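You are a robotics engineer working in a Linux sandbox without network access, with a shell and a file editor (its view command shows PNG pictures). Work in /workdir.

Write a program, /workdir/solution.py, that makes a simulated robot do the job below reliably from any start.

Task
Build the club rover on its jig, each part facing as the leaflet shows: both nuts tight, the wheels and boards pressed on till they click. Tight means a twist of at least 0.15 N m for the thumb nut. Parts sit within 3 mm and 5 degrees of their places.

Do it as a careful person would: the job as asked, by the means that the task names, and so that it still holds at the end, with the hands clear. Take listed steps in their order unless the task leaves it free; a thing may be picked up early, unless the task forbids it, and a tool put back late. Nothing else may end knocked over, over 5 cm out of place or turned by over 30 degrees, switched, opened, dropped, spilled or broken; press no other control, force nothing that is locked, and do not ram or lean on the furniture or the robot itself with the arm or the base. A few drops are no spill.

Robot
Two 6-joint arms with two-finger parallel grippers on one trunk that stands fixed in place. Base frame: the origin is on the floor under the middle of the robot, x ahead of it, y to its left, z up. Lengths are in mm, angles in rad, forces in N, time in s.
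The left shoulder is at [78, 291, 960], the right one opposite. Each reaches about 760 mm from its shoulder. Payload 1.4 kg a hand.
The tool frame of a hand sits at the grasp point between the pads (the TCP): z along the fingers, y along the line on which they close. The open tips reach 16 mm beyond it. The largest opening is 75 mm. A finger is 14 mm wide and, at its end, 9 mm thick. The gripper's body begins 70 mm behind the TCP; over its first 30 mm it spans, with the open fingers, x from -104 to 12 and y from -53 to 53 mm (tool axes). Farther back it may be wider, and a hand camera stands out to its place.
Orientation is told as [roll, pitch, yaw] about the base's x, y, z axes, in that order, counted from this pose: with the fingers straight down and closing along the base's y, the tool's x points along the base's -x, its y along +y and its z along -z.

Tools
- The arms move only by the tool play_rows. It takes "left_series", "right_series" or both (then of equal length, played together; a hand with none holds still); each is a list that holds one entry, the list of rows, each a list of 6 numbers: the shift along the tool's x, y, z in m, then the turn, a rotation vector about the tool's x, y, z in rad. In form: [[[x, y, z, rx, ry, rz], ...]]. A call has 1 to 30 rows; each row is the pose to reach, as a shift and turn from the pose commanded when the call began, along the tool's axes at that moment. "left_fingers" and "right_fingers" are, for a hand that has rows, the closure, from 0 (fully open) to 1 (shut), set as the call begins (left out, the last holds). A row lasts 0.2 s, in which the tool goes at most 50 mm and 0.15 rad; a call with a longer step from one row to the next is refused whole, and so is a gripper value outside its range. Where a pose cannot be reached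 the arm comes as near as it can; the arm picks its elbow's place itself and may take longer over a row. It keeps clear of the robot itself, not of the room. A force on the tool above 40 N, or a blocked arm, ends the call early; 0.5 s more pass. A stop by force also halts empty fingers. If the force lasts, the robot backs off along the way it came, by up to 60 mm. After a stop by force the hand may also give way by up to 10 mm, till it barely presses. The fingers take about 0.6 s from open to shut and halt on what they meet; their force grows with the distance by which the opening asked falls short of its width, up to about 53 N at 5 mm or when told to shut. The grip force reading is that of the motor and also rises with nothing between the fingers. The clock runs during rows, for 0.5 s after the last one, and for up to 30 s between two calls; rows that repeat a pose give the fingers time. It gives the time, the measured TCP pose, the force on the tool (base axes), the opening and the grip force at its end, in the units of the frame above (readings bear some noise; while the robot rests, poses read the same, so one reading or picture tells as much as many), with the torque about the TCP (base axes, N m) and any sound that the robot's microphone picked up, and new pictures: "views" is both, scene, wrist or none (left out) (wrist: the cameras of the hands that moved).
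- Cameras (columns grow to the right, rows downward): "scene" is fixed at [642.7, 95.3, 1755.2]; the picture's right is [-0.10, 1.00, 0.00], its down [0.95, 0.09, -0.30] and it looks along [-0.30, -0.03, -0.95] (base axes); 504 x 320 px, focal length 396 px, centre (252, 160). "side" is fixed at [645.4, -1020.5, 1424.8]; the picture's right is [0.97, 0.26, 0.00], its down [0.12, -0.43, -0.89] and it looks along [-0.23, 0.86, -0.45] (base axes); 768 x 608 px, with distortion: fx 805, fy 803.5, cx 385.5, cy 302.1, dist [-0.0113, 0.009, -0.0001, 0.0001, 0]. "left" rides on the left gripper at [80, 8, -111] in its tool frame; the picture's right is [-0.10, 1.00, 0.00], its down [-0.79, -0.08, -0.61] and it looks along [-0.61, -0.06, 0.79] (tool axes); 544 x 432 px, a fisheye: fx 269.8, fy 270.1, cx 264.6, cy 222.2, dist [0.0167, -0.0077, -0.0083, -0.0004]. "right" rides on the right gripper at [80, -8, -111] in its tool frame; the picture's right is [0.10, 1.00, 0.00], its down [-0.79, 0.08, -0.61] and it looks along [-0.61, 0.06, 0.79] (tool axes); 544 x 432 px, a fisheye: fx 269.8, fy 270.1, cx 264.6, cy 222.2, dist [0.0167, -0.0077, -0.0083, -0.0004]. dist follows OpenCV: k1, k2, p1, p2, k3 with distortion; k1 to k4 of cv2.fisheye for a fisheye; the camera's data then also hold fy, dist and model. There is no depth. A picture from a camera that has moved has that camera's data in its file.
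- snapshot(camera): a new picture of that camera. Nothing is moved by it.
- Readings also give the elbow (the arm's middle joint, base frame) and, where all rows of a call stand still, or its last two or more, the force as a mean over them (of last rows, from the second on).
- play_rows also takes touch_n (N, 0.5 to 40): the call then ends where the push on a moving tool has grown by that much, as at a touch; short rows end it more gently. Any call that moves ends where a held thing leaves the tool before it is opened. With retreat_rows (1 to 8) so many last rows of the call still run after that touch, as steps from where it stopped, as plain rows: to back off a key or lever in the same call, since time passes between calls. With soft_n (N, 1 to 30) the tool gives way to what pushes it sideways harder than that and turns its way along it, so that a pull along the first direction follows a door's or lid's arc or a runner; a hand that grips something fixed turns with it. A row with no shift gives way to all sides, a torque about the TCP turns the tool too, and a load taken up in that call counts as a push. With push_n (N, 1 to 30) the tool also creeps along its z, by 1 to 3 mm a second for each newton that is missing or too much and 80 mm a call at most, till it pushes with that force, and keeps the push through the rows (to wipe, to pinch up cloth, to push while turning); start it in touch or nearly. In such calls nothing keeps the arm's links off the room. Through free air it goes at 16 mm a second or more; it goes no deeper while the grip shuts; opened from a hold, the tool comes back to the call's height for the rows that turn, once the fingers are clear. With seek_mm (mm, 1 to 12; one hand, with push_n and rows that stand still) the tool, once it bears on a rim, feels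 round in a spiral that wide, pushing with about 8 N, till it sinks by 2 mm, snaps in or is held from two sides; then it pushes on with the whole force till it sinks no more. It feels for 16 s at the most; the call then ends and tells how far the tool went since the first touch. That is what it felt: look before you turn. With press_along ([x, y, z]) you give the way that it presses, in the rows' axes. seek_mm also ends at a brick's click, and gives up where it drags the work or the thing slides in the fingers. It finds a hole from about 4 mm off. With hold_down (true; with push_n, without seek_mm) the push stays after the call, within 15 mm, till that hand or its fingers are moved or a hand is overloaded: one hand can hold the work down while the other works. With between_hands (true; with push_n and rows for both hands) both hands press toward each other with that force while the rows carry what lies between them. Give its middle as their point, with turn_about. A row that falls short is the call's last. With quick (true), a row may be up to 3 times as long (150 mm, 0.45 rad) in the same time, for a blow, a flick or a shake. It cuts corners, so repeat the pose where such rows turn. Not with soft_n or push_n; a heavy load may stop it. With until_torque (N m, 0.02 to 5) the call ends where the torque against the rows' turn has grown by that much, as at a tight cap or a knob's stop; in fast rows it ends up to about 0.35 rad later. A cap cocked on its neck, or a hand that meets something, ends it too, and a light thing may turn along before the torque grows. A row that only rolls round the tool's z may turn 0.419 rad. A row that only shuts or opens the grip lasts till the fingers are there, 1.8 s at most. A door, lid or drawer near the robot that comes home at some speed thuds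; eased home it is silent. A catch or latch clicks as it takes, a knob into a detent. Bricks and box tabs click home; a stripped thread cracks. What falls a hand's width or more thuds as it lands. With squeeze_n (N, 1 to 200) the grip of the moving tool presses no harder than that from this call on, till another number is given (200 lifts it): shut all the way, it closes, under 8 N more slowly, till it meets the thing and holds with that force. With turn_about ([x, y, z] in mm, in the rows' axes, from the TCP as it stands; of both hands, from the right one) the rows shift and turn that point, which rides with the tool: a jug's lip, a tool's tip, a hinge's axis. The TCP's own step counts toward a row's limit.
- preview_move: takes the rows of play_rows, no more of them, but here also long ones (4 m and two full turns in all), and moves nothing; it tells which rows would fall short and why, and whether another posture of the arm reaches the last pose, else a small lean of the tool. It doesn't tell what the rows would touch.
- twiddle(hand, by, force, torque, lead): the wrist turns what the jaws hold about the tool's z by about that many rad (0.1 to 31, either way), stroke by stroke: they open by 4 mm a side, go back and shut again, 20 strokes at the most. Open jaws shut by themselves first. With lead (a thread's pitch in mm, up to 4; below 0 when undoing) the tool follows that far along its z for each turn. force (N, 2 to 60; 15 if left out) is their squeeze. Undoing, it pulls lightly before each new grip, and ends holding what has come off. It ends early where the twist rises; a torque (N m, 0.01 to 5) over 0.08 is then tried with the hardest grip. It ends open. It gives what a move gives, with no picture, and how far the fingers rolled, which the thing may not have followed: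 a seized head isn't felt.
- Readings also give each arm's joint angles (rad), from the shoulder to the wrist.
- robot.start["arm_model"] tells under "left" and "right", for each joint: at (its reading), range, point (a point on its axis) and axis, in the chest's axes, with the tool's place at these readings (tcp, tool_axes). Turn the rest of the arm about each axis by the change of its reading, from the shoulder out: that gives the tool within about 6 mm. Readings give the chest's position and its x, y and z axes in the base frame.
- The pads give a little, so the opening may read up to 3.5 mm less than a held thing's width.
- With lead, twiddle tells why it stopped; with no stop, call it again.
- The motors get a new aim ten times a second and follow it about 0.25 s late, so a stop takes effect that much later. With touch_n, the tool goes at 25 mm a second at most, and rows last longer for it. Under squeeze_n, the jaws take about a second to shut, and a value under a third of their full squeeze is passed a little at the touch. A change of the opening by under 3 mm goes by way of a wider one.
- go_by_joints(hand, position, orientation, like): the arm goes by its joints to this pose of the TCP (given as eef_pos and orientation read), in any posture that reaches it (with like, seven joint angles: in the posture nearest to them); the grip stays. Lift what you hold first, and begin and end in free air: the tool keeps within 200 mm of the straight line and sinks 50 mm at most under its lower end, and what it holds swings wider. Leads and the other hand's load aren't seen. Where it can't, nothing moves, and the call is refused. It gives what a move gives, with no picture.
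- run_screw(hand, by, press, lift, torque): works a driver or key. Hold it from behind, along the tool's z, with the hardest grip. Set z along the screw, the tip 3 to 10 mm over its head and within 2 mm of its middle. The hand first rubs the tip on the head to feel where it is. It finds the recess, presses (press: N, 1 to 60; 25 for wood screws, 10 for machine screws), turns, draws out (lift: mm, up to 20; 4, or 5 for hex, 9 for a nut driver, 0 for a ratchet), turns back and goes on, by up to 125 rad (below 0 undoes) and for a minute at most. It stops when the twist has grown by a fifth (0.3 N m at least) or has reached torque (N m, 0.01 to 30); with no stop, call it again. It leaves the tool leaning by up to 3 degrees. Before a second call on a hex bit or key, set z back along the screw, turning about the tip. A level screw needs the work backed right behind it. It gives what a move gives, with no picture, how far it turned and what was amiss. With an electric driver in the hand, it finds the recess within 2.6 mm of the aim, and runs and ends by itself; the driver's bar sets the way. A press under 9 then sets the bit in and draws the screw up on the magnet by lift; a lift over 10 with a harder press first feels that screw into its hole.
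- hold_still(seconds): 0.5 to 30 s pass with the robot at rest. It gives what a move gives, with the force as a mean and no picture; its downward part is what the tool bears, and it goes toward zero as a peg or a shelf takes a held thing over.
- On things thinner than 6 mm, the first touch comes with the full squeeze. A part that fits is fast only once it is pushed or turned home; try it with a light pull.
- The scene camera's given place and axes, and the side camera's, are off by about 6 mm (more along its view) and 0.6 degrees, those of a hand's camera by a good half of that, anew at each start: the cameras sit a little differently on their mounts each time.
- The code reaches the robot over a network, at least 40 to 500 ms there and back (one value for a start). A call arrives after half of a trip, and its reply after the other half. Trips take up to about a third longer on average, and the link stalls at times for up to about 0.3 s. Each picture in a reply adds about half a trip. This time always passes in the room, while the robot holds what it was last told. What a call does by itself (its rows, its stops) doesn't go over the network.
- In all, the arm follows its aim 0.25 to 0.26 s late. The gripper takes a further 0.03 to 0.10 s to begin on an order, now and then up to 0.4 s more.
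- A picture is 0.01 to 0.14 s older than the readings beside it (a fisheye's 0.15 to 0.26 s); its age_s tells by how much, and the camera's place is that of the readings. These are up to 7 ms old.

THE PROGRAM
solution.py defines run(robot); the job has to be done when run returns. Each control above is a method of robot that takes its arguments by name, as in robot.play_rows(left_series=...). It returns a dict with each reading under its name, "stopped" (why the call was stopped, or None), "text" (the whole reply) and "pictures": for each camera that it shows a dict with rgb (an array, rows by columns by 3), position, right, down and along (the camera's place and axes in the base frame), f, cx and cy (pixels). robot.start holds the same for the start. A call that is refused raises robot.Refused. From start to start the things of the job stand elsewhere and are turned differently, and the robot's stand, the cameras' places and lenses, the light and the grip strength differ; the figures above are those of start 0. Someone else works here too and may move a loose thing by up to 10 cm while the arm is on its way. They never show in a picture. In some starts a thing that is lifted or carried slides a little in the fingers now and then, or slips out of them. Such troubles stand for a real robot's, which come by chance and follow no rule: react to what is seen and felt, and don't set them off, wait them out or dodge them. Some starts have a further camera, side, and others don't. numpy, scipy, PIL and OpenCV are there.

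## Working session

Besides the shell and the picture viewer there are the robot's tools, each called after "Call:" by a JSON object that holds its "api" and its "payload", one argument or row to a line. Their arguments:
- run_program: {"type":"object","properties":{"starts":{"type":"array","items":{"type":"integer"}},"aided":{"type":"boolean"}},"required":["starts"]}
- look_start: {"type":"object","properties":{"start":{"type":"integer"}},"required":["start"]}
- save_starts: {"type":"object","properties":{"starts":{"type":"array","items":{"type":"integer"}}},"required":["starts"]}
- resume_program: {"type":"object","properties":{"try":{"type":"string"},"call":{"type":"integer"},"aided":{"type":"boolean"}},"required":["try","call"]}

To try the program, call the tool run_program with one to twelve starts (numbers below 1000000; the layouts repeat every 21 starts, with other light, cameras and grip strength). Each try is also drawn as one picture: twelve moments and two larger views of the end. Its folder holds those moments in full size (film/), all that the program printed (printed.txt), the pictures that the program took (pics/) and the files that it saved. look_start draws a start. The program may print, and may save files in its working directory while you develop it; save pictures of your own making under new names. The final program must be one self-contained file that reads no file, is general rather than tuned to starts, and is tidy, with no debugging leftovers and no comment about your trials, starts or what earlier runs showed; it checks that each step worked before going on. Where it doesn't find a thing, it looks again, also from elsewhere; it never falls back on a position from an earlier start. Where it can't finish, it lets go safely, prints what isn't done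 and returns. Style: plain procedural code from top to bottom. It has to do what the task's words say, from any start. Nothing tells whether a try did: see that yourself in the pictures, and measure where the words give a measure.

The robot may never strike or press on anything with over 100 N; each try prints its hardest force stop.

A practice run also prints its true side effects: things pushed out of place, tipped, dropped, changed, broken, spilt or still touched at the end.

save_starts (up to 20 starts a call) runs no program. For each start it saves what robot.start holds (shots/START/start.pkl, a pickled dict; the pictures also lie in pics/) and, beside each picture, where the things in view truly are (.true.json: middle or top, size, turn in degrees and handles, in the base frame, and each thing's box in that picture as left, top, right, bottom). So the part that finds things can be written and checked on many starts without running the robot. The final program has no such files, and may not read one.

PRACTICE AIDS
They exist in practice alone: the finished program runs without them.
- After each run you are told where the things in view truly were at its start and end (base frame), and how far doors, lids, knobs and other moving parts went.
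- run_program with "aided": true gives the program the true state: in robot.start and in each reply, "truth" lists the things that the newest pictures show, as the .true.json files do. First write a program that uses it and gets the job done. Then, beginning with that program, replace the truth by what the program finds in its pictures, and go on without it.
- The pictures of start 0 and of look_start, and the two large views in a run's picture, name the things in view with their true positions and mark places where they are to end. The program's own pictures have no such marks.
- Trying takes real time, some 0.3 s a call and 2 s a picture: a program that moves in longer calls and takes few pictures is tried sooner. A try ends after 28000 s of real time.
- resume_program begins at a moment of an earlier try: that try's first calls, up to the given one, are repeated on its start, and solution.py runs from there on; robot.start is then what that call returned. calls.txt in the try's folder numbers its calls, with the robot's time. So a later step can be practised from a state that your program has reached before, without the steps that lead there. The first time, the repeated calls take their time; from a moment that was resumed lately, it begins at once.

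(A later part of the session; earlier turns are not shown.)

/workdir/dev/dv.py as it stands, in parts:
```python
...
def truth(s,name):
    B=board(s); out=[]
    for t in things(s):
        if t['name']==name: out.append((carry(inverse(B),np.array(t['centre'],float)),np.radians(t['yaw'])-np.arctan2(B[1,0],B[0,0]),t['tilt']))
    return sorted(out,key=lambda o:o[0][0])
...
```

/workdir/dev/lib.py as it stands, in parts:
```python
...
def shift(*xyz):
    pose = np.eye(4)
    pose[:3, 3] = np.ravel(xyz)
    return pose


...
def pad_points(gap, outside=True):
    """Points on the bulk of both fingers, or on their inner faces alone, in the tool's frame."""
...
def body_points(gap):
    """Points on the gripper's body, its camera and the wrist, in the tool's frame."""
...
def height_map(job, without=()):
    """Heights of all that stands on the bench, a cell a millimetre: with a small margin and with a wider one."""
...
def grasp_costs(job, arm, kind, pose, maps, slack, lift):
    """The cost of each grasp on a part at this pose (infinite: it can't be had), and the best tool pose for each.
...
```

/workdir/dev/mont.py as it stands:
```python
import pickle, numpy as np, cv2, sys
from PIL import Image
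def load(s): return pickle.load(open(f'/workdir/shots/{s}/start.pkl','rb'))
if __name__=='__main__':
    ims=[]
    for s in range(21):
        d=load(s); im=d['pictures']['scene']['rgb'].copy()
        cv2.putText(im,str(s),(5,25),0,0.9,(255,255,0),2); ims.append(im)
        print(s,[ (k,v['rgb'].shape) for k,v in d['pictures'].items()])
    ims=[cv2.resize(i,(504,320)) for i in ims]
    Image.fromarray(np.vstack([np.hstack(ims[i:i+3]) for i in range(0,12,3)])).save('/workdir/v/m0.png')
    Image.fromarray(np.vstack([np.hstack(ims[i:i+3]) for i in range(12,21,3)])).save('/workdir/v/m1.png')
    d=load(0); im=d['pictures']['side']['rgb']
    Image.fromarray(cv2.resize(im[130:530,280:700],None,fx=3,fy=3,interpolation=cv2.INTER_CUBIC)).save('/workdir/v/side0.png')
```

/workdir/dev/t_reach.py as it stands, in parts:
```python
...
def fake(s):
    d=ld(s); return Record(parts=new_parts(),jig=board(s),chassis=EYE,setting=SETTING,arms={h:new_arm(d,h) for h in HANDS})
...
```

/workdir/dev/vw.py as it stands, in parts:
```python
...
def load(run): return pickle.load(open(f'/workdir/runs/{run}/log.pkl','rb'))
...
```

```bash
cd /workdir/dev/src; cat h_move.py i_find.py j_handle.py
```

```text
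# ---------------------------------------------------------------- moving

STIFFNESS = np.array([80, 80, 80, 10, 10, 10]) * 1000.0
REST = {"left": np.array([0.9, -0.15, 1.45, 1.25, 0, 0]), "right": np.array([-0.9, -0.15, 1.45, 1.25, 0, 0])}


def take_readings(job, reply):
    for arm in job.arms.values():
        arm.q = joint_angles(arm.hand, read_pose(reply, arm.hand))[0]
        arm.gap = reply[arm.hand + "_finger_gap"]
        if arm.held is not None:
            arm.held.pose = actual(job, arm) @ arm.grip


def actual(job, arm):
    return true_tool(job, arm, arm.q)


def commanded(job, arm):
    return true_tool(job, arm, joint_angles(arm.hand, arm.aim)[0])


def play(job, arm, path, gap=None, **options):
    """Plays rows of joint angles, and opens or shuts the fingers to `gap` as they begin. Gives the last reply."""
    aims = tool_pose(arm.hand, np.array(path))
    if gap is not None:
        options[arm.hand + "_fingers"] = float(np.clip(1 - gap / 75, 0, 1))
    for first in range(0, len(aims), 30):
        batch = aims[first:first + 30]
        rows = to_step(inverse(arm.aim) @ batch) * (0.001, 0.001, 0.001, 1, 1, 1)
        reply = job.robot.play_rows(**{arm.hand + "_series": [rows.tolist()]}, **options)
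        take_readings(job, reply)
        arm.aim = batch[-1]
        short = [f"{key}: {value}" for key, value in reply.items() if "out of reach" in key]
        if reply["stopped"] or short or "push_n" in options:
            arm.aim, arm.lost = read_pose(reply, arm.hand), True
        if short or (reply["stopped"] and not options.keys() & {"touch_n", "seek_mm", "until_torque"}):
            raise Trouble(f"the {arm.hand} arm was stopped: {reply['stopped'] or short[0]}")
    return reply


def regain_aim(job, arm):
    """After a stop the commanded pose is known only roughly: command the present pose anew."""
    if arm.lost:
        aim = tool_pose(arm.hand, np.clip(arm.q, JOINT_LOW + 0.02, JOINT_HIGH - 0.02))
        angles = Rotation.from_matrix(aim[:3, :3] @ FINGERS_DOWN).as_euler("xyz")
        try:
            take_readings(job, job.robot.go_by_joints(hand=arm.hand, position=aim[:3, 3].tolist(), orientation=angles.tolist()))
            arm.aim, arm.lost = aim, False
        except job.robot.Refused:
            pass


def timed(hand, path, pace):
    """Rows along a finely spaced path of joint angles: `pace` mm a row at most, easing in and out."""
    tools = tool_pose(hand, path)
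    far, angle = apart(tools[:-1], tools[1:])
    run = np.r_[0, np.cumsum(np.maximum(far / pace, angle / min(8, pace / 3)) + 1e-9)]
    count = int(run[-1] + 1) + (run[-1] > 1.5)
    steps = np.ones(count)
    steps[[0, -1]] = 0.5
    at = np.cumsum(steps) / steps.sum() * run[-1]
    return np.stack([np.interp(at, run, angles) for angles in path.T], 1)


def between(start, end, count):
    """Poses on the straight way from one to another, both included."""
    step = to_step(inverse(start) @ end)
    poses = np.tile(EYE, (count, 1, 1))
    shares = np.linspace(0, 1, count)[:, None]
    poses[:, :3, :3], poses[:, :3, 3] = Rotation.from_rotvec(shares * step[3:]).as_matrix(), shares * step[:3]
    return start @ poses


def follow(job, arm, tools, pace=20.0, hold=0, gap=None, **options):
    """Commands the tool along true poses."""
    path, room = solve(job, arm, np.array(tools))
    if room[1:].min() < 0.002:
        raise Trouble(f"a pose is out of the {arm.hand} arm's reach")
    rows = timed(arm.hand, np.r_[[joint_angles(arm.hand, arm.aim)[0]], path[1:]], pace)
    return play(job, arm, np.r_[rows, [rows[-1]] * hold] if hold else rows, gap, **options)


def glide(job, arm, goal, pace=20.0, hold=0, gap=None, **options):
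    return follow(job, arm, between(commanded(job, arm), goal, 12), pace, hold, gap, **options)


def stay(job, arm, rows, gap=None, **options):
    return play(job, arm, [joint_angles(arm.hand, arm.aim)[0]] * rows, gap, **options)


def settle(job, arm, goal, within, tries=5, spot=EYE):
    """Corrects the command until a spot on the tool is truly within so many mm (along each axis) of its goal."""
    for attempt in range(tries + 1):
        here = actual(job, arm)
        miss = (goal @ spot - here @ spot)[:3, 3]
        if (np.abs(miss) <= within).all() and apart(here, goal)[1] < 1:
            return True
        if attempt == tries or apart(commanded(job, arm), here)[0] > 12:
            return False
        glide(job, arm, commanded(job, arm) @ from_step(0.85 * to_step(inverse(here) @ goal)), 10)


def arm_spheres(job, arm, q):
    """Middles (one set for each row of q) and radii of spheres that cover an arm."""
    upper, fore, wrist, flange, tool = link_poses(arm.hand, q + joint_errors(q, arm.errors))
    hand = [(x, y, -75, 36) for x in (-80, -45, -10) for y in (-36, 0, 36)] + [(80, 0, -120, 26), (42, 0, -120, 22), (-44, 0, -125, 52)]
    hand += [(x, side * (arm.gap / 2 + 4), z, r) for side in SIDES for x, z, r in ((0, 9, 8), (-4, -3, 11), (-11, -18, 17), (-26, -36, 28))]
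    groups = ((upper, [(0, 0, z, 45) for z in (70, 140, 200, 264)]), (fore, [(x, 0, 58, 42) for x in (50, 115, 180, 245)]),
              (wrist, [(0, 0, 74, 48)]), (tool, hand))
    middles = np.concatenate([carry(stand_pose(job, arm, arm.errors) @ link, np.array(balls)[:, :3]) for link, balls in groups], -2)
    return middles, np.concatenate([np.array(balls)[:, 3] for _, balls in groups])


def arms_apart(job, arm, q, other_q):
    """Least distance between an arm at each row of q and the other arm at any row of other_q."""
    mine, radii = arm_spheres(job, arm, np.atleast_2d(q))
    theirs, their_radii = arm_spheres(job, job.arms[OTHER[arm.hand]], np.atleast_2d(other_q))
    return np.min([(norm(mine[:, :, None] - one) - radii[:, None] - their_radii).min((1, 2)) for one in theirs], 0)


def hand_points(arm):
    points = [pad_points(arm.gap)[::4], body_points(arm.gap)]
    return np.concatenate(points + ([carry(arm.grip, arm.held.kind.shape.corners)] if arm.held is not None else []))


def route(job, arm, goal_q):
    """A clear path of joint angles to the goal, or None."""
    other, start_q = job.arms[OTHER[arm.hand]], joint_angles(arm.hand, arm.aim)[0]
    maps, points = height_map(job, [arm.held, other.held]), hand_points(arm)
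    ends = true_tool(job, arm, np.array([start_q, goal_q]))
    for rise in (0, 25, 50, 90, 140, None):
        raised, room = solve(job, arm, shift(0, 0, rise or 0) @ ends)
        lifted = np.array([start_q, goal_q]) - np.array([0, 1, 0, 0, 0, 0]) * (140 if rise is None else rise) / 400
        raised = np.where(room[:, None] > 0.03, raised, lifted)
        tucked = [np.r_[q[0], REST[arm.hand][1:]] for q in raised] if rise is None else []
        stops = [start_q, raised[0]] + tucked + [raised[1], goal_q]
        path = np.concatenate([np.linspace(a, b, int(np.abs(a - b).max() / 0.025) + 2) for a, b in zip(stops, stops[1:])])
        tools = true_tool(job, arm, path)
        from_ends = np.minimum(*[far + 2 * angle for far, angle in (apart(end, tools) for end in ends)])
        clear = np.where(from_ends > 45, clearance(maps[2], tools, points) > 12, clearance(maps[0], tools, points) > np.minimum(
            from_ends / 4, 3) + min(clearance(maps[0], ends, points).min(), 0) - 1)
        if clear.all() and (arms_apart(job, arm, path, other.q) > np.minimum(from_ends / 3 - 8, 20)).all():
            return path
    return None


def travel(job, arm, goal_q, gap=None):
    """Goes round obstacles to these joint angles; the other arm makes way if it must."""
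    regain_aim(job, arm)
    other = job.arms[OTHER[arm.hand]]
    path = route(job, arm, goal_q) if arms_apart(job, arm, goal_q, other.q)[0] > 15 or other.held is not None else None
    if path is None and other.held is None and norm(other.q - REST[other.hand]) > 0.1 and goal_q is not REST[arm.hand]:
        travel(job, other, REST[other.hand])
        path = route(job, arm, goal_q)
    if path is None:
        raise Trouble(f"the {arm.hand} arm finds no clear way")
    rows = timed(arm.hand, path, 44)
    play(job, arm, np.r_[rows, rows[-1:]], gap)


def travel_to(job, arm, goal, gap=None):
    q, room = solve(job, arm, goal)
    if room < 0.005:
        raise Trouble(f"a pose is out of the {arm.hand} arm's reach")
    travel(job, arm, q, gap)


def look(job, arm):
    picture = job.robot.snapshot(camera=arm.hand)["pictures"][arm.hand]
    arm.q = joint_angles(arm.hand, camera_pose(picture) @ inverse(arm.mount))[0]
    if arm.held is not None:
        arm.held.pose = actual(job, arm) @ arm.grip
    view = hand_view(job, arm, picture)
    if arm.held is not None:
        arm.held.pose = actual(job, arm) @ arm.grip
    return view


def viewpoints(job, arm, target, distances):
    """Joint angles at which the hand's camera sees a point from clear air, with the lines of sight."""
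    headings, tilts, fars, rises = [a.ravel() for a in np.meshgrid(np.arange(0, 360, 15), (-20, -5, 10, 25, 40), distances, (0.1, 0.35))]
    tools = turn(2, np.radians(headings)) @ turn(1, -np.radians(tilts)) @ pose_of(FINGERS_DOWN, (0, 0, 0))
    cameras = tools @ mount_pose(arm)
    sights = (cameras @ turn(0, rises))[:, :3, 2]
    tools[:, :3, 3] = target - sights * fars[:, None] - cameras[:, :3, 3]
    q, room = solve(job, arm, tools)
    good = room > 0.08
    good[good] = clearance(height_map(job, [arm.held])[2], tools[good], hand_points(arm)) > 20
    return q[good], sights[good], fars[good]


def force_offset(job, arm, q, point, force):
    """How far the joints' command must lead for the soft joints to press with a force at a point."""
    tool = true_tool(job, arm, q)
    moved = true_tool(job, arm, q + 1e-4 * np.eye(6)) @ inverse(tool)
    return (carry(moved, point[None])[:, 0] - point) @ force / 1e-4 / STIFFNESS


def start_job(robot):
    job = Record(robot=robot, parts=new_parts(), chassis=EYE, setting=SETTING, arms={hand: new_arm(robot.start, hand) for hand in HANDS})
    job.jig, _ = find_jig(robot.start["pictures"]["scene"])
    return job


# ---------------------------------------------------------------- finding the parts

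def surroundings(job, part):
    return [(job.setting, EYE)] + known_parts(job, part)


def hands_seen_from(job, view):
    """The view, with the other gripper among the things that may hide something."""
    other = job.arms[OTHER[view.hand]]
    tool = actual(job, other)
    view.near = view.near[:2] + [(PALM, tool), (model(finger_solids(other.gap), 20), tool)]
    return view


def refit(job, part, views, doubt=(3, 3, 3, 0.08, 0.08, 0.08), reaches=(8, 4, 2)):
    return fit_edges(part.kind.shape, part.pose, views, surroundings(job, part), doubt, reaches, shift(part.kind.middle))


def refit_held(job, arm, views, reaches=(8, 4, 2)):
    """Fits the held part, which can hardly move but along the pads."""
    part = arm.held
    tool = actual(job, arm)
    found = fit_edges(part.kind.shape, tool @ arm.grip, views, surroundings(job, part), (1.5, 0.6, 1.5, 0.015, 0.06, 0.015), reaches,
                      inverse(arm.grip))
    return found


def refit_chassis(job, views):
    """The chassis has some play in the jig; the parts that are built in go with it."""
    found = fit_edges(CHASSIS, job.chassis, views, [(BENCH, EYE)] + known_parts(job), (0.7, 0.7, 0.1, 0.001, 0.001, 0.007), (4, 2), shift(0, 0, DECK))
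    if found.score > 0.25:
        for part in job.parts:
            if part.done:
                part.pose = found.pose @ inverse(job.chassis) @ part.pose
        job.chassis = found.pose
        job.setting = model(BENCH.solids + [moved(solid, found.pose) for solid in CHASSIS.solids], 3)
    return found.score


# ---------------------------------------------------------------- picking up and putting in

def seats(job, part):
    """Poses in which the hand may bring a part to its place, with their costs. The clamp's holes allow a slant."""
    seat = job.chassis @ shift(-part.way * part.drop) @ part.home
    slants = (0, 4, -4, 8, -8) if part.kind is CLAMP else (0,)
    return [(seat @ turn(0, np.radians(slant)), abs(slant) / 8) for slant in slants]


def seat_costs(job, arm, part, maps):
    """For each grasp the cost of bringing the part to its place, and the tool's pose there."""
    options = [(*grasp_costs(job, arm, part.kind, seat, maps, 2, -part.way * (part.stroke + 8 - part.drop)), extra)
               for seat, extra in seats(job, part)]
    costs, tools = np.array([cost + extra for cost, _, extra in options]), np.array([tool for _, tool, _ in options])
    return costs.min(0), tools[costs.argmin(0), np.arange(costs.shape[1])]


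def between_pads(grasp, tool):
    """The pose that a part takes in the hand: the pads set its side and two of its angles."""
    step = to_step(inverse(grasp) @ tool) * (1, 0, 1, 0, 1, 0)
    return inverse(grasp @ from_step(step))


def pick(job, arm, part, grasp, width):
    travel_to(job, arm, part.pose @ grasp @ shift(0, 0, -STANDOFF), opening_for(width))
    found = refit(job, part, [look(job, arm)], (1, 1, 0.5, 0.02, 0.02, 0.02), (6, 3, 2))
    print("pick", part.name, arm.hand, round(found.score, 2), to_step(inverse(part.pose) @ found.pose)[:3].round(1))
    part.pose = found.pose
    goal = part.pose @ grasp
    glide(job, arm, goal, 15)
    settle(job, arm, goal, 1.2, 2)
    grip = between_pads(grasp, inverse(part.pose) @ actual(job, arm))
    stay(job, arm, 3, 0)
    print(" gap", arm.gap, width)
    if not width - 5 < arm.gap < width + 2.5:
        raise Trouble(f"the {part.name} is not between the fingers")
    arm.held, arm.grip = part, grip
    glide(job, arm, shift(0, 0, 25) @ commanded(job, arm), 12)


def check_grip(job, arm, views):
    found = refit_held(job, arm, views)
    grip = inverse(actual(job, arm)) @ found.pose
    change = to_step(grip @ inverse(arm.grip))
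    print(" grip", round(found.score, 2), found.count, change[:3].round(1), np.degrees(change[3:]).round(1))
    arm.grip, arm.held.pose = grip, found.pose


def release(job, arm, by=5):
    part, arm.held = arm.held, None
    stay(job, arm, 2, min(75, arm.gap + by + 1))
    return part


def watch(job, arm, target):
    """The other hand's view of a point from the side while this hand works there, or None."""
    other, tool = job.arms[OTHER[arm.hand]], actual(job, arm)
    q, sights, fars = viewpoints(job, other, target, (170, 210, 260, 320))
    own = unit(target - (tool @ mount_pose(arm))[:3, 3])
    hidden = cast([(PALM, tool), (model(finger_solids(arm.gap + 10), 20), tool)], shift(target), -sights)[0] < 500
    cost = fars / 150 - 1.5 * norm(np.cross(sights, own)) + 0.15 * norm(q - other.q) + 0.7 * hidden
    cost[arms_apart(job, other, q, arm.q) < 40] = np.inf
    for index in np.argsort(cost)[:4]:
        if np.isfinite(cost[index]) and route(job, other, q[index]) is not None:
            travel(job, other, q[index])
            return hands_seen_from(job, look(job, other))
    return None


def offsets(job, arm, seat, way):
    """How the held part misses the line to its seat, how far it has to go, and by how much the command leads."""
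    here = arm.held.pose
    miss = (seat - here)[:3, 3]
    return miss - way * (miss @ way), miss @ way, (commanded(job, arm) @ arm.grip - here)[:3, 3] @ way


def nudge(job, arm, seat, way, forward, gain=0.85, **options):
    """Moves the held part on along its way, and back into line."""
    here, aim = arm.held.pose, commanded(job, arm) @ arm.grip
    twist = to_step(inverse(here) @ seat) * (0, 0, 0, gain, gain, gain)
    goal = shift(gain * offsets(job, arm, seat, way)[0] + forward * way) @ aim @ from_step(twist)
    return glide(job, arm, goal @ inverse(arm.grip), 6, **options)


def line_up(job, arm, seat, way, distance, within):
    """Holds the part in line with its seat, at about this distance from it."""
    for _ in range(8):
        miss, left, lead = offsets(job, arm, seat, way)
        if norm(miss) < within and abs(left - distance) < 1.6 and apart(arm.held.pose, seat)[1] < 0.6:
            return True
        nudge(job, arm, seat, way, 0.8 * (left - distance) if lead < 5 or left < distance else 0, 0.7)
        within += 0.05
    return False


def feed(job, arm, seat, way, most):
    """Moves the held part toward its seat until it is there or the command leads by `most`. Gives what is left."""
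    for _ in range(12):
        miss, left, lead = offsets(job, arm, seat, way)
        print("   feed", miss.round(1), round(left, 1), round(lead, 1))
        if left < 0.3 or lead > most:
            break
        nudge(job, arm, seat, way, min(left + 1, 3.5), 0.6)
    return left
```

```bash
cd /workdir/dev; cat ex.py dv.py t_reach.py t_dir.py sub.py build.py; cat ../runs/018_start11/solution.py
```

```text
# experiment helpers: truth-aided starts and logging
from dv import *
import lib, time
class Spy:
    def __init__(s,r): s.r=r; s.start=r.start; s.Refused=r.Refused; s.last=r.start; s.n=0; s.loud=True
    def __getattr__(s,name):
        def f(**k):
            rep=getattr(s.r,name)(**k); s.n+=1
            if name!='snapshot':
                s.last=rep
                extra=[l for l in rep['text'].split('\n') if l and not l.startswith(('left_','right_','chest','time','left joints','right joints','truth'))]
                if extra and s.loud: print('   >>',s.n,extra)
            return rep
        return f
VIEWS=[]
_hv=lib.hand_view
def hv(job,arm,p):
    v=_hv(job,arm,p); v.tool=actual(job,arm); v.gap=arm.gap; v.q=arm.q; v.call=job.robot.n; v.parts=[(p.name,p.pose) for p in job.parts]; VIEWS.append(v); return v
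lib.hand_view=hv
def save():
    out=[]
    for v in VIEWS: out.append(Record(**{**vars(v),'image':None}))
    pickle.dump(out,open('views.pkl','wb'))
def loadviews(run):
    V=pickle.load(open(f'/workdir/runs/{run}/views.pkl','rb'))
    for v in V: set_gain(v,v.gain)
    return V
def survey0(job):
    out=[]
    for arm in job.arms.values(): travel(job,arm,REST[arm.hand])
    for arm,k in zip(job.arms.values(),(-1,1)):
        vs=[]
        for tg in((k*60,0,760),(k*170,-60,760),(k*280,20,760)):
            q,sg,far=viewpoints(job,arm,np.array(tg,float),(260,300,340,400))
            travel(job,arm,q[(far/200+sg[:,2]+.3*norm(q-arm.q)).argmin()]); vs.append(look(job,arm))
        print(arm.hand,[round(v.score,2) for v in vs],calibrate_mount(arm,vs),arm.errors[MOUNT][:3]); out+=vs
        travel(job,arm,REST[arm.hand])
    return out
NAMES={'battery holder':'battery holder','motor':'gear motor','clamp':'motor clamp','thumb nut':'thumb nut','wheel':'drive wheel','controller':'controller board','line sensor':'line sensor','sonar':'sonar module'}
def aided(job,s,views):
    X=lambda a:turn(0,np.radians(a))
    for p in job.parts:
        c,a,t=truth(s,NAMES[p.kind.name])[max(p.side,0)]; R=pose_of(p.home[:3,:3],(0,0,0))
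        if p.kind in(MOTOR,WHEEL,CLAMP): tries=[R]
        else: tries=[turn(2,a+k*np.pi/2)@Q for k in range(4 if p.kind is not NUT else 1) for Q in([EYE] if t<3 else [X(t),X(-t),turn(1,np.radians(t)),turn(1,-np.radians(t))])]
        f=max((fit_edges(p.kind.shape,shift(c)@Q@shift(-p.kind.middle),views,[(SETTING,EYE)],(3,3,3,.1,.1,.1),(5,2),shift(p.kind.middle)) for Q in tries),key=lambda f:f.score)
        p.pose=f.pose; print(p.name,round(f.score,2),(carry(f.pose,p.kind.middle)-c).round(1),end='; ')
    print()
def rel(T,H):
    d=to_step(inverse(shift(H[:3,3]))@T@inverse(pose_of(H[:3,:3],(0,0,0)))); return np.r_[d[:3],np.degrees(d[3:])].round(1)
def wrench(job,arm):
    r=job.robot.last; R=job.jig[:3,:3].T; return np.r_[R@np.array(r.get(arm.hand+'_mean force',r[arm.hand+'_wrist_force'])),R@np.array(r[arm.hand+'_wrist_torque'])]
def ckpt(job,name):
    d=dict(jig=job.jig,chassis=job.chassis,setting=job.setting,n=job.robot.n,parts=[{k:v for k,v in vars(p).items() if k in('pose','done')} for p in job.parts],
      arms={h:{**vars(a),'held':None if a.held is None else [p is a.held for p in job.parts].index(True)} for h,a in job.arms.items()})
    pickle.dump(d,open(f'ck_{name}.pkl','wb')); print('CKPT',name,job.robot.n,'t',job.robot.last['time_s'])
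def restore(robot,run,name):
    d=pickle.load(open(f'/workdir/runs/{run}/ck_{name}.pkl','rb')); job=Record(robot=Spy(robot) if robot else None,jig=d['jig'],chassis=d.get('chassis',EYE),setting=d.get('setting',SETTING),parts=new_parts(),arms={})
    if robot: job.robot.n=d['n']
    for p,e in zip(job.parts,d['parts']): vars(p).update(e)
    for h,a in d['arms'].items():
        job.arms[h]=Record(**a)
        if a['held'] is not None: job.arms[h].held=job.parts[a['held']]
    return job
def layout(robot):
    T=robot.start['truth']; T=T['things'] if isinstance(T,dict) else T
    c=np.array([t['centre'] for t in T if t['name']=='battery holder'][0])
    return int(np.argmin([norm(c-[t['centre'] for t in things(s) if t['name']=='battery holder'][0]) for s in range(21)]))
def show(T):
    z=T[:3,2]; return f"c{'XYZ'[abs(T[:3,1]).argmax()]} t{np.degrees(np.arccos(-z[2])):.0f}@{np.degrees(np.arctan2(z[1],z[0])):.0f}"
def direct(job,part):
    maps=height_map(job,[part]); best=None
    for arm in job.arms.values():
        a,A=grasp_costs(job,arm,part.kind,part.pose,maps,5,(0,0,25)); b,B=seat_costs(job,arm,part,maps); i=(a+b).argmin()
        if np.isfinite(a[i]+b[i]) and (best is None or a[i]+b[i]<best[0]): best=(a[i]+b[i],arm,i,A[i],B[i])
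    return best
# dev helpers on top of lib
from lib import *
import pickle, sys
from vw import sheet, lab, up, load
from tab import things, frame
np.set_printoptions(precision=2,suppress=True,linewidth=170)
def board(s):
    o,a,R=frame(things(s%21)); a=np.round(a/(np.pi/4))*np.pi/4
    return shift(np.round(o))@turn(2,a)
def truth(s,name):
    B=board(s); out=[]
    for t in things(s):
        if t['name']==name: out.append((carry(inverse(B),np.array(t['centre'],float)),np.radians(t['yaw'])-np.arctan2(B[1,0],B[0,0]),t['tilt']))
    return sorted(out,key=lambda o:o[0][0])
def crop(v,p,r,k=400,scene=(),only=None,gain=1.15):
    P=carry(inverse(v.pose),np.asarray(p,float)); D=norm(P); d=P/D; x=unit(np.cross(d,v.pose[2,:3])); y=np.cross(d,x)
    g=np.linspace(-r,r,k); X,Y=np.meshgrid(g,g); u=project(v,P+X[...,None]*x+Y[...,None]*y).astype(np.float32)
    im=np.clip(cv2.remap(v.rgb,u,None,cv2.INTER_CUBIC)*v.gain*gain,0,255).astype(np.uint8); scene=list(scene)
    for j,(S,T) in enumerate(scene):
        if only is not None and j not in only: continue
        R=rays(v,outline(v,S,T,scene[:j]+scene[j+1:]+v.near)[1]); R=R[R@d>.2]; R=R*(D/(R@d))[:,None]
        for a,b in zip(R@x,R@y): cv2.circle(im,(int((a+r)/(2*r)*(k-1)*8),int((b+r)/(2*r)*(k-1)*8)),7,(255,0,255),-1,cv2.LINE_AA,3)
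    return im
def full(v,scene=(),k=1,only=None):
    im=np.clip(v.rgb*v.gain,0,255).astype(np.uint8); im=up(im,k); scene=list(scene)
    for j,(S,T) in enumerate(scene):
        if only is not None and j not in only: continue
        for u in outline(v,S,T,scene[:j]+scene[j+1:]+v.near)[1]: cv2.circle(im,tuple(np.round(((u+.5)*k-.5)*8).astype(int)),5,(255,0,255),-1,cv2.LINE_AA,3)
    return im[::-1,::-1].copy() if v.fisheye else im
def refine(build,par,free,obs,reaches=(4,3,2,2),spread=(3,3,3,.03,.03,.03),step=1.5,psig=2.):
    """obs: Record(view,T,g,others)"""
    par=dict(par); p0=np.array([par[k] for k in free]); h=np.array([.1,.1,.1,.001,.001,.001]); steps=[from_step(e) for e in np.diag(h)]
    groups=sorted({o.g for o in obs}); nf=len(free); B=lambda p:build(Record(**p))
    for reach in reaches:
        S=model(B(par),step); seen=[edge_candidates(o.view,S,o.T,o.others,reach) for o in obs]
        dS=[(model(B({**par,k:par[k]+.05}),step,S.counts).points-S.points)/.05 for k in free]; pts=S.points.copy()
        for sigma in np.geomspace(reach*0.6,0.5,5):
            N=nf+6*len(groups); H=np.diag(np.r_[np.full(nf,1/psig**2),np.tile(1/np.array(spread)**2,len(groups))]); b=np.zeros(N); b[:nf]=(p0-[par[k] for k in free])/psig**2; rs=[];ws=[]
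            for o,(i,u,n,pos,power) in zip(obs,seen):
                v=o.view; A=inverse(v.pose)@o.T; X=pts[i]; u0=project(v,carry(A,X)); g=groups.index(o.g)
                J=np.stack([((project(v,carry(A,X+d[i]*.05))-u0)*n).sum(1)/.05 for d in dS]+[((project(v,carry(A@e,X))-u0)*n).sum(1)/hh for e,hh in zip(steps,h)],1)
                r,w=pull_of_edges(((u0-u)*n).sum(1),pos,power,sigma); rs.append(r);ws.append(w); w=w/sigma**2; ix=np.r_[np.arange(nf),nf+6*g+np.arange(6)]
                H[np.ix_(ix,ix)]+=J.T@(J*w[:,None]); b[ix]+=J.T@(w*r)
            x=np.linalg.solve(H,b)
            for k,d,e in zip(free,dS,x): par[k]+=e; pts+=d*e
            for o in obs: g=groups.index(o.g); o.T=o.T@from_step(x[nf+6*g:nf+6*g+6])
    sd=np.sqrt(np.diag(np.linalg.inv(H))); rs,ws=np.concatenate(rs),np.concatenate(ws)
    print('rms',np.sqrt((ws*rs**2).sum()/ws.sum()).round(2),'inl',ws.mean().round(2),', '.join(f'{k}={par[k]:.1f}'+(f'(±{s:.1f})' if s>.25 else '') for k,s in zip(free,sd)))
    return par
def colours(obs,S):
    acc={}; names=list(PAINTS)
    for o in obs:
        v=o.view; c=project(v,carry(inverse(v.pose)@o.T,S.corners)); lo,hi=np.maximum(c.min(0),0).astype(int),np.minimum(c.max(0),[543,431]).astype(int)
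        if (hi<=lo+2).any(): continue
        U=np.stack(np.meshgrid(np.arange(lo[0],hi[0]),np.arange(lo[1],hi[1])),-1)
        _,paint,thing,_=cast([(S,o.T)]+o.others+v.near,v.pose,rays(v,U.reshape(-1,2))); paint=np.where((thing==0)&in_picture(v,U.reshape(-1,2)),paint,-1).reshape(U.shape[:2]).astype(np.float32)
        ok=(cv2.erode(paint,np.ones((3,3)))==cv2.dilate(paint,np.ones((3,3))))
        for p in np.unique(paint[ok]):
            if p>=0: acc.setdefault(names[int(p)],[]).append(v.image[lo[1]:hi[1],lo[0]:hi[0]][ok&(paint==p)])
    for k,a in acc.items():
        a=np.concatenate(a); t=tone(a); print(k,len(a),np.median(a,0).round().astype(int),'sd',(1.48*np.median(abs(t-np.median(t,0)),0)).round(1),end='; ')
    print()
def oldviews():
    V=pickle.load(open('/workdir/dev/V.pkl','rb')); out={}
    for run,vs in V.items():
        for (i,h),p in vs.items():
            v=new_view(p,shift(0,0,-1)@p['pose']); set_gain(v,p['gain']*[82/80,118/120,1.01]); v.hand=h; v.gap=p['gap']; v.score=p['score']; out[run[:3]+run[9:],i,h[0]]=v
    return out
def newviews(f='V2.pkl'):
    V=pickle.load(open('/workdir/dev/'+f,'rb'))
    for v in V.values(): set_gain(v,v.gain)
    return {k:v for k,v in V.items() if v.sure}
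from dv import *
from mont import load as ld
import time
def fake(s):
    d=ld(s); return Record(parts=new_parts(),jig=board(s),chassis=EYE,setting=SETTING,arms={h:new_arm(d,h) for h in HANDS})
def show(T,kind=None): 
    z=T[:3,2]; return f"c{'XYZ'[abs(T[:3,1]).argmax()]} t{np.degrees(np.arccos(-z[2])):.0f}@{np.degrees(np.arctan2(z[1],z[0])):.0f}"
if __name__=='__main__':
  for s in(0,1,11,3,4,5,9,12,14,15,19):
    job=fake(s); t=time.time(); out=[]
    for p in job.parts:
        maps=height_map(job); o=p.name[:9]
        for h,arm in job.arms.items():
            c,T=seat_costs(job,arm,p,maps); i=c.argmin()
            if np.isfinite(c[i]): o+=f" {h[0].upper()}{c[i]:.1f} {show(T[i],p.kind)}"
        out.append(o); p.pose=p.home
    print(s,round(time.time()-t,1),' | '.join(out))
  print([len(p.kind.grasps.poses) for p in job.parts])
from t_reach import *
from ex import *
def sets(c,T,g):
    ok=np.isfinite(c); 
    if not ok.any(): return '-'
    t=np.degrees(np.arccos(-T[ok,2,2])); return f'{ok.sum()}[{t.min():.0f}-{t.max():.0f}]'
for s in (0,1,3,4,5,9,11,12,14,15,19):
    job=fake(s); out=[]
    for p in job.parts[:9]:
        c,a,t=truth(s,NAMES[p.kind.name])[max(p.side,0)]
        p.pose=shift(c)@(turn(2,a) if p.kind in(BATTERY,CONTROLLER) else pose_of(p.home[:3,:3],(0,0,0)))@shift(-p.kind.middle)
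    for p in job.parts[:4]:
        maps=height_map(job,[p]); o=p.name[:7]
        for arm in job.arms.values():
            a,A=grasp_costs(job,arm,p.kind,p.pose,maps,5,(0,0,25)); b,B=seat_costs(job,arm,p,maps)
            o+=f' {arm.hand[0]}:{sets(a,A,0)}/{sets(b,B,0)}/{np.isfinite(a+b).sum()}'
        out.append(o); p.pose=p.home
    print(s,' | '.join(out))
def sub(f,a,b):
    p='/workdir/dev/src/'+f; s=open(p).read(); assert a in s,(f,a); open(p,'w').write(s.replace(a,b))
def cut(f,a,b,new):
    p='/workdir/dev/src/'+f; s=open(p).read(); i=s.index(a); j=s.index(b,i+1) if b else len(s); open(p,'w').write(s[:i]+new+s[j:])
import glob
open('/workdir/dev/lib.py','w').write(''.join(open(f).read() for f in sorted(glob.glob('/workdir/dev/src/*.py'))))
import sys; sys.path.insert(0,'/workdir/dev')
from ex import *
def both(job,arm,w): return [look(job,arm)]+([hands_seen_from(job,look(job,job.arms[OTHER[arm.hand]]))] if w else [])
def put(job,part,press=0):
    b=direct(job,part)
    if b is None: print('no direct',part.name); return
    c,arm,i,A,B=b; g=part.kind.grasps; G=g.poses[i]; print('##',part.name,arm.hand,show(A),show(B),G[:3,3].round(1))
    part.pose=A@inverse(G); local=inverse(job.chassis)@B@inverse(G); way=part.way
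    pick(job,arm,part,G,g.widths[i]); far=part.stroke-part.drop
    travel_to(job,arm,shift(-way*(far+7))@job.chassis@local@inverse(arm.grip))
    v=look(job,arm); check_grip(job,arm,[v]); w=watch(job,arm,carry(part.pose,part.kind.middle))
    vs=[v]+([w] if w else []); refit_chassis(job,vs); check_grip(job,arm,vs); seat=job.chassis@local; print(' chassis',rel(job.chassis@shift(0,0,DECK),shift(0,0,DECK)))
    for k in range(3):
        print(' lined',line_up(job,arm,seat,way,far+2.5,.4),rel(part.pose,seat),job.robot.last['time_s'])
        left=feed(job,arm,seat,way,5.5)
        vs=both(job,arm,w); refit_chassis(job,vs); check_grip(job,arm,vs); seat=job.chassis@local; print(' seen',rel(part.pose,seat))
        if press or offsets(job,arm,seat,way)[1]<far-2: break
        nudge(job,arm,seat,way,-offsets(job,arm,seat,way)[2]-2,0)
    if press:
        ckpt(job,'p'+part.name[:4])
        for k in range(press):
            r=nudge(job,arm,seat,way,5,.8); print('  press',rel(part.pose,seat),round(offsets(job,arm,seat,way)[2],1),wrench(job,arm)[:3])
            if 'click' in r['text']: break
        vs=both(job,arm,w); refit_chassis(job,vs); check_grip(job,arm,vs); print(' seen',rel(part.pose,seat))
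    glide(job,arm,actual(job,arm)); release(job,arm); glide(job,arm,commanded(job,arm)@shift(0,0,-40),15)
    T=job.chassis@pose_of(np.round(seat[:3,:3]),part.home[:3,3]); part.pose=T; vs=both(job,arm,w)
    f=refit(job,part,vs); part.pose=f.pose; part.done=True; print(' end',round(f.score,2),rel(f.pose,T))
def run(robot):
  try:
    s=layout(robot); job=start_job(Spy(robot)); vs=survey0(job); aided(job,s,vs); ckpt(job,'0')
    for k in range(4): put(job,job.parts[k]); ckpt(job,str(k+1))
    put(job,job.parts[8],10); ckpt(job,'c'); put(job,job.parts[9],10); ckpt(job,'l')
  finally: save()
```

View /workdir/start0/pics/000_side.png

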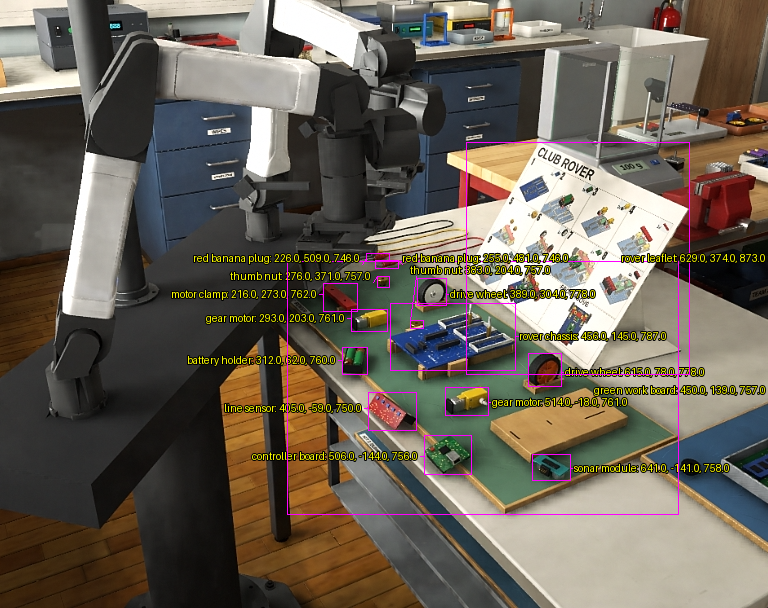

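```bash
cd /workdir; grep -h -i -E "heard|snap|pop" runs/*/printed.txt | cut -c1-220 | sort | uniq -c | sort -rn | head; python3 - <<'E'
import pickle
d=pickle.load(open('/workdir/shots/0/start.pkl','rb')); print(d.keys()); print(d['text'][:1500])
E
cat dev/tab.py | head -30; cat shots/0/pics/*scene.true.json 2>/dev/null | head -c 1200; ls shots/0 shots/0/pics runs/018_start11 | head -60
```

```text
      1    >> 74 ['heard: pop']
      1    >> 68 ['heard: snap']
      1    >> 64 ['heard: pop']
      1    >> 61 ['heard: snap']
      1    >> 208 ['heard: snap']
dict_keys(['stopped', 'text', 'time_s', 'left_eef_pos', 'left_orientation', 'left_wrist_force', 'left_wrist_torque', 'left_finger_gap', 'left_grip_force', 'left_joint angles', 'left_elbow', 'right_eef_pos', 'right_orientation', 'right_wrist_force', 'right_wrist_torque', 'right_finger_gap', 'right_grip_force', 'right_joint angles', 'right_elbow', 'chest position', 'chest axes', 'pictures', 'arm_model'])
time_s: 0.0
left_eef_pos: [290.7, 167.8, 984.5]
left_orientation: [0.0, -0.009, 0.0]
left_wrist_force: [0.6, 0.4, -0.3]
left_wrist_torque: [0.0, 0.03, -0.01]
left_finger_gap: 74.8
left_grip_force: 0.1
left_joint angles: [0.452, 0.117, 0.0, 1.682, 1.335, 1.574, 0.452]
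left_elbow: [106.6, 277.9, 1224.8]
right_eef_pos: [314.2, -109.2, 984.4]
right_orientation: [0.01, 0.002, 0.004]
right_wrist_force: [-0.1, 0.1, -0.5]
right_wrist_torque: [0.01, 0.03, -0.01]
right_finger_gap: 75.0
right_grip_force: 0.0
right_joint angles: [0.565, 0.312, 0.0, 1.445, 1.379, 1.56, 0.562]
right_elbow: [145.9, -248.6, 1211.7]
chest position: [0.0, -0.2, 960.0]
chest axes: [[1.0, 0.0002, 0.0], [-0.0002, 1.0, 0.0], [0.0, 0.0, 1.0]]
import json, numpy as np, glob, pickle
def things(s):
    out={}
    for f in glob.glob(f'/workdir/shots/{s}/pics/*.true.json'):
        for t in json.load(open(f))['things']:
            out[(t['name'],tuple(t['centre']))]=t
    return list(out.values())
def frame(T):
    w=[np.array(t['centre']) for t in T if t['name']=='drive wheel']
    w.sort(key=lambda p:-p[1])
    ex=w[1]-w[0]; a=np.arctan2(ex[1],ex[0])
    R=np.array([[np.cos(a),-np.sin(a),0],[np.sin(a),np.cos(a),0],[0,0,1]])
    o=(w[0]+w[1])/2-R@[0,65,0]; o[2]=0
    return o,a,R
if __name__=='__main__':
    rows={}
    for s in range(23):
        T=things(s)
        o,a,R=frame(T)
        d=pickle.load(open(f'/workdir/shots/{s}/start.pkl','rb'))
        print(s,o.round(),round(np.degrees(a),1),'L',np.round(d['left_eef_pos']),'R',np.round(d['right_eef_pos']), 'shoulders',(R.T@(np.array([60,300,0])-o)).round()[:2],(R.T@(np.array([60,-300,0])-o)).round()[:2])
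        for t in T:
            p=R.T@(np.array(t['centre'])-o)
            rows.setdefault(t['name'],[]).append((s,np.round(p).astype(int).tolist(),int(round((t['yaw']-np.degrees(a)+180)%360-180)),t['tilt'],t['size']))
    for n,r in rows.items():
        print(n,r[0][4])
        if 'banana' in n: continue
        if n in('drive wheel','knurled nut','green work board','rover chassis'): r=r[:8]
        print('  '+'; '.join(f"{x[0]}:{x[1][0]},{x[1][1]},{x[1][2]} y{x[2]} t{x[3]}" for x in r))
{"time_s": 0.0, "things": [{"name": "battery holder", "centre": [312.0, 62.0, 760.0], "size": [32.0, 58.0, 20.0], "yaw": 10.0, "tilt": 0, "foot_top_z": [750.0, 769.0], "box": [237, 142, 259, 157]}, {"name": "gear motor", "centre": [293.0, 203.0, 761.0], "size": [22.0, 65.0, 33.0], "yaw": 131.0, "tilt": 90, "foot_top_z": [750.0, 772.0], "box": [295, 143, 312, 160]}, {"name": "gear motor", "centre": [514.0, -18.0, 761.0], "size": [22.0, 65.0, 33.0], "yaw": 139.0, "tilt": 90, "foot_top_z": [750.0, 772.0], "box": [200, 209, 221, 234]}, {"name": "motor clamp", "centre": [216.0, 273.0, 762.0], "size": [108.0, 22.0, 8.0], "yaw": -45.0, "tilt": 0, "foot_top_z": [758.0, 766.0], "box": [335, 107, 347, 123]}, {"name": "thumb nut", "centre": [383.0, 204.0, 757.0], "size": [23.0, 23.0, 14.0], "yaw": 180.0, "tilt": 0, "foot_top_z": [750.0, 764.0], "box": [296, 175, 305, 185]}, {"name": "thumb nut", "centre": [276.0, 371.0, 757.0], "size": [23.0, 23.0, 14.0], "yaw": -17.0, "tilt": 0, "foot_top_z": [750.0, 764.0], "box": [361, 142, 370, 151]}, {"name": "drive wheel", "centre": [389.0, 304.0, 778.0], "size": [56.0, 56.0, 16.0], "yaw": -135.0, "tilt": 90, "foot_top_z": [749.0, 807.0], "box": [331, 1runs/018_start11:
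calls.txt
ck_0.pkl
ck_1.pkl
ck_2.pkl
ck_3.pkl
ck_4.pkl
ck_c.pkl
ck_l.pkl
ck_pline.pkl
film
film.png
pics
printed.txt
solution.py
views.pkl

shots/0:
pics
start.pkl

shots/0/pics:
000_left.json
000_left.png
000_left.true.json
000_right.json
000_right.png
000_right.true.json
000_scene.json
000_scene.png
000_scene.true.json
000_side.json
000_side.png
000_side.true.json
```

```bash
cd /workdir/dev; export OMP_NUM_THREADS=1 OPENBLAS_NUM_THREADS=1; cat > t_x.py <<'E'
from t_reach import *
from ex import *
job=fake(11); maps=height_map(job)
for p in job.parts:
    pose=shift(150,-70,765)@p.home@shift(-p.home[:3,3]); arm=job.arms['right']
    t=time.time(); grasp_costs(job,arm,p.kind,pose,maps,5,(0,0,25)); t1=time.time(); c,_=grasp_costs(job,arm,p.kind,pose,maps,5,(0,0,25)); print(p.name,len(c),np.isfinite(c).sum(),round(t1-t,2),round(time.time()-t1,3))
print(len(pad_points(20)),len(body_points(20)))
import collections
for n in('controller board','line sensor','sonar module','battery holder','thumb nut'):
    print(n,[ (s,int(c[0]),int(c[1]),int(c[2]),t) for s in range(21) for c,a,t in truth(s,n)])
E
python3 t_x.py
```

```text
battery holder 4534 974 3.34 0.232
left motor 2968 0 1.69 0.015
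right motor 2968 271 0.06 0.08
clamp 1856 852 0.88 0.274
left thumb nut 864 226 0.99 0.583
right thumb nut 864 226 0.59 0.552
left wheel 1242 0 0.78 0.139
right wheel 1242 433 0.33 0.322
controller 1296 118 0.65 0.036
line sensor 1994 228 2.33 0.065
sonar 1702 219 1.28 0.054
414 356
controller board [(0, 239, -168, 756, 16), (1, 236, 137, 762, 0), (2, 247, -162, 762, 0), (3, 160, -156, 756, 16), (4, -21, 134, 762, 0), (5, 89, -161, 762, 0), (6, 176, -161, 756, 16), (7, 261, 167, 762, 59), (8, 327, -50, 766, 15), (9, 337, -47, 762, 0), (10, 189, 144, 756, 16), (11, 350, 12, 762, 0), (12, 262, 133, 762, 4), (13, 106, 130, 762, 0), (14, 210, 141, 756, 16), (15, 168, -168, 756, 16), (16, 360, -27, 756, 16), (17, 53, 133, 762, 0), (18, 320, 136, 756, 16), (19, 260, 61, 772, 0), (20, 334, 7, 766, 16)]
line sensor [(0, 108, -180, 750, 49), (1, -4, -185, 751, 51), (2, 340, -100, 762, 0), (3, 141, 134, 762, 0), (4, 321, -9, 762, 0), (5, 310, 151, 762, 0), (6, 302, 131, 762, 0), (7, 227, -135, 762, 0), (8, 264, -192, 754, 90), (9, -7, -183, 751, 52), (10, 253, -151, 762, 0), (11, 229, -180, 752, 0), (12, 338, -148, 762, 0), (13, 346, -4, 762, 0), (14, 295, -145, 762, 0), (15, 39, -141, 762, 0), (16, 348, -138, 762, 0), (17, 262, 147, 762, 16), (18, 339, 13, 762, 0), (19, 358, -114, 762, 0), (20, 330, -90, 762, 0)]
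sonar module [(0, 333, -71, 758, 90), (1, 349, 106, 758, 90), (2, 405, 34, 747, 97), (3, 247, 178, 747, 97), (4, 65, -134, 758, 90), (5, 339, -29, 758, 90), (6, 101, 67, 758, 90), (7, 191, 108, 758, 90), (8, 121, 164, 748, 90), (9, 76, 131, 758, 90), (10, 341, -29, 758, 90), (11, 292, -104, 758, 90), (12, 138, -122, 758, 90), (13, 15, 134, 758, 90), (14, 398, -104, 754, 167), (15, 108, -3, 758, 90), (16, 152, -140, 758, 90), (17, 82, -110, 758, 90), (18, 324, -150, 758, 90), (19, 293, 187, 748, 90), (20, -9, -117, 758, 90)]
battery holder [(0, -43, -160, 760, 0), (1, -213, -162, 760, 0), (2, -351, 72, 760, 0), (3, -177, -157, 760, 0), (4, -130, -10, 760, 0), (5, -324, 42, 760, 0), (6, -251, -172, 757, 17), (7, -110, -160, 760, 0), (8, -336, 55, 760, 0), (9, -247, -136, 760, 0), (10, -324, 44, 760, 0), (11, -282, 19, 760, 0), (12, -217, -8, 760, 0), (13, -268, -170, 758, 17), (14, -56, -144, 760, 0), (15, -125, -167, 759, 20), (16, -38, 142, 760, 0), (17, -360, 63, 761, 2), (18, -216, -136, 760, 0), (19, -5, 144, 760, 0), (20, -202, -158, 760, 0)]
thumb nut [(0, -287, 32, 757, 0), (0, -93, -9, 757, 0), (1, -230, 161, 747, 0), (1, -69, -115, 757, 0), (2, -385, 0, 747, 0), (2, -31, -158, 757, 0), (3, -356, -8, 757, 0), (3, -342, -120, 757, 0), (4, -205, -177, 747, 0), (4, -77, 131, 757, 0), (5, -302, -148, 757, 0), (5, -281, 159, 749, 45), (6, -376, 13, 747, 0), (6, -175, -4, 757, 0), (7, -328, -151, 757, 0), (7, -182, 125, 757, 0), (8, -210, 44, 757, 0), (8, 10, -174, 749, 23), (9, -328, 47, 757, 0), (9, -255, 105, 757, 0), (10, -209, -137, 757, 0), (10, -113, 24, 757, 0), (11, -334, -130, 757, 0), (11, -92, -135, 757, 0), (12, -148, -176, 748, 14), (12, -136, -11, 757, 0), (13, -386, -31, 747, 0), (13, -93, -142, 757, 0), (14, -338, 17, 757, 0), (14, -5, -176, 749, 45), (15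, -369, -22, 749, 20), (15, -195, 158, 749, 45), (16, -372, -45, 749, 45), (16, -320, -137, 757, 0), (17, -222, 159, 747, 0), (17, -94, -19, 757, 0), (18, -115, -185, 747, 0), (18, -108, -77, 757, 0), (19, -370, -40, 749, 18), (19, -144, 5, 757, 0), (20, -347, 17, 757, 0), (20, -109, -9, 757, 0)]
```

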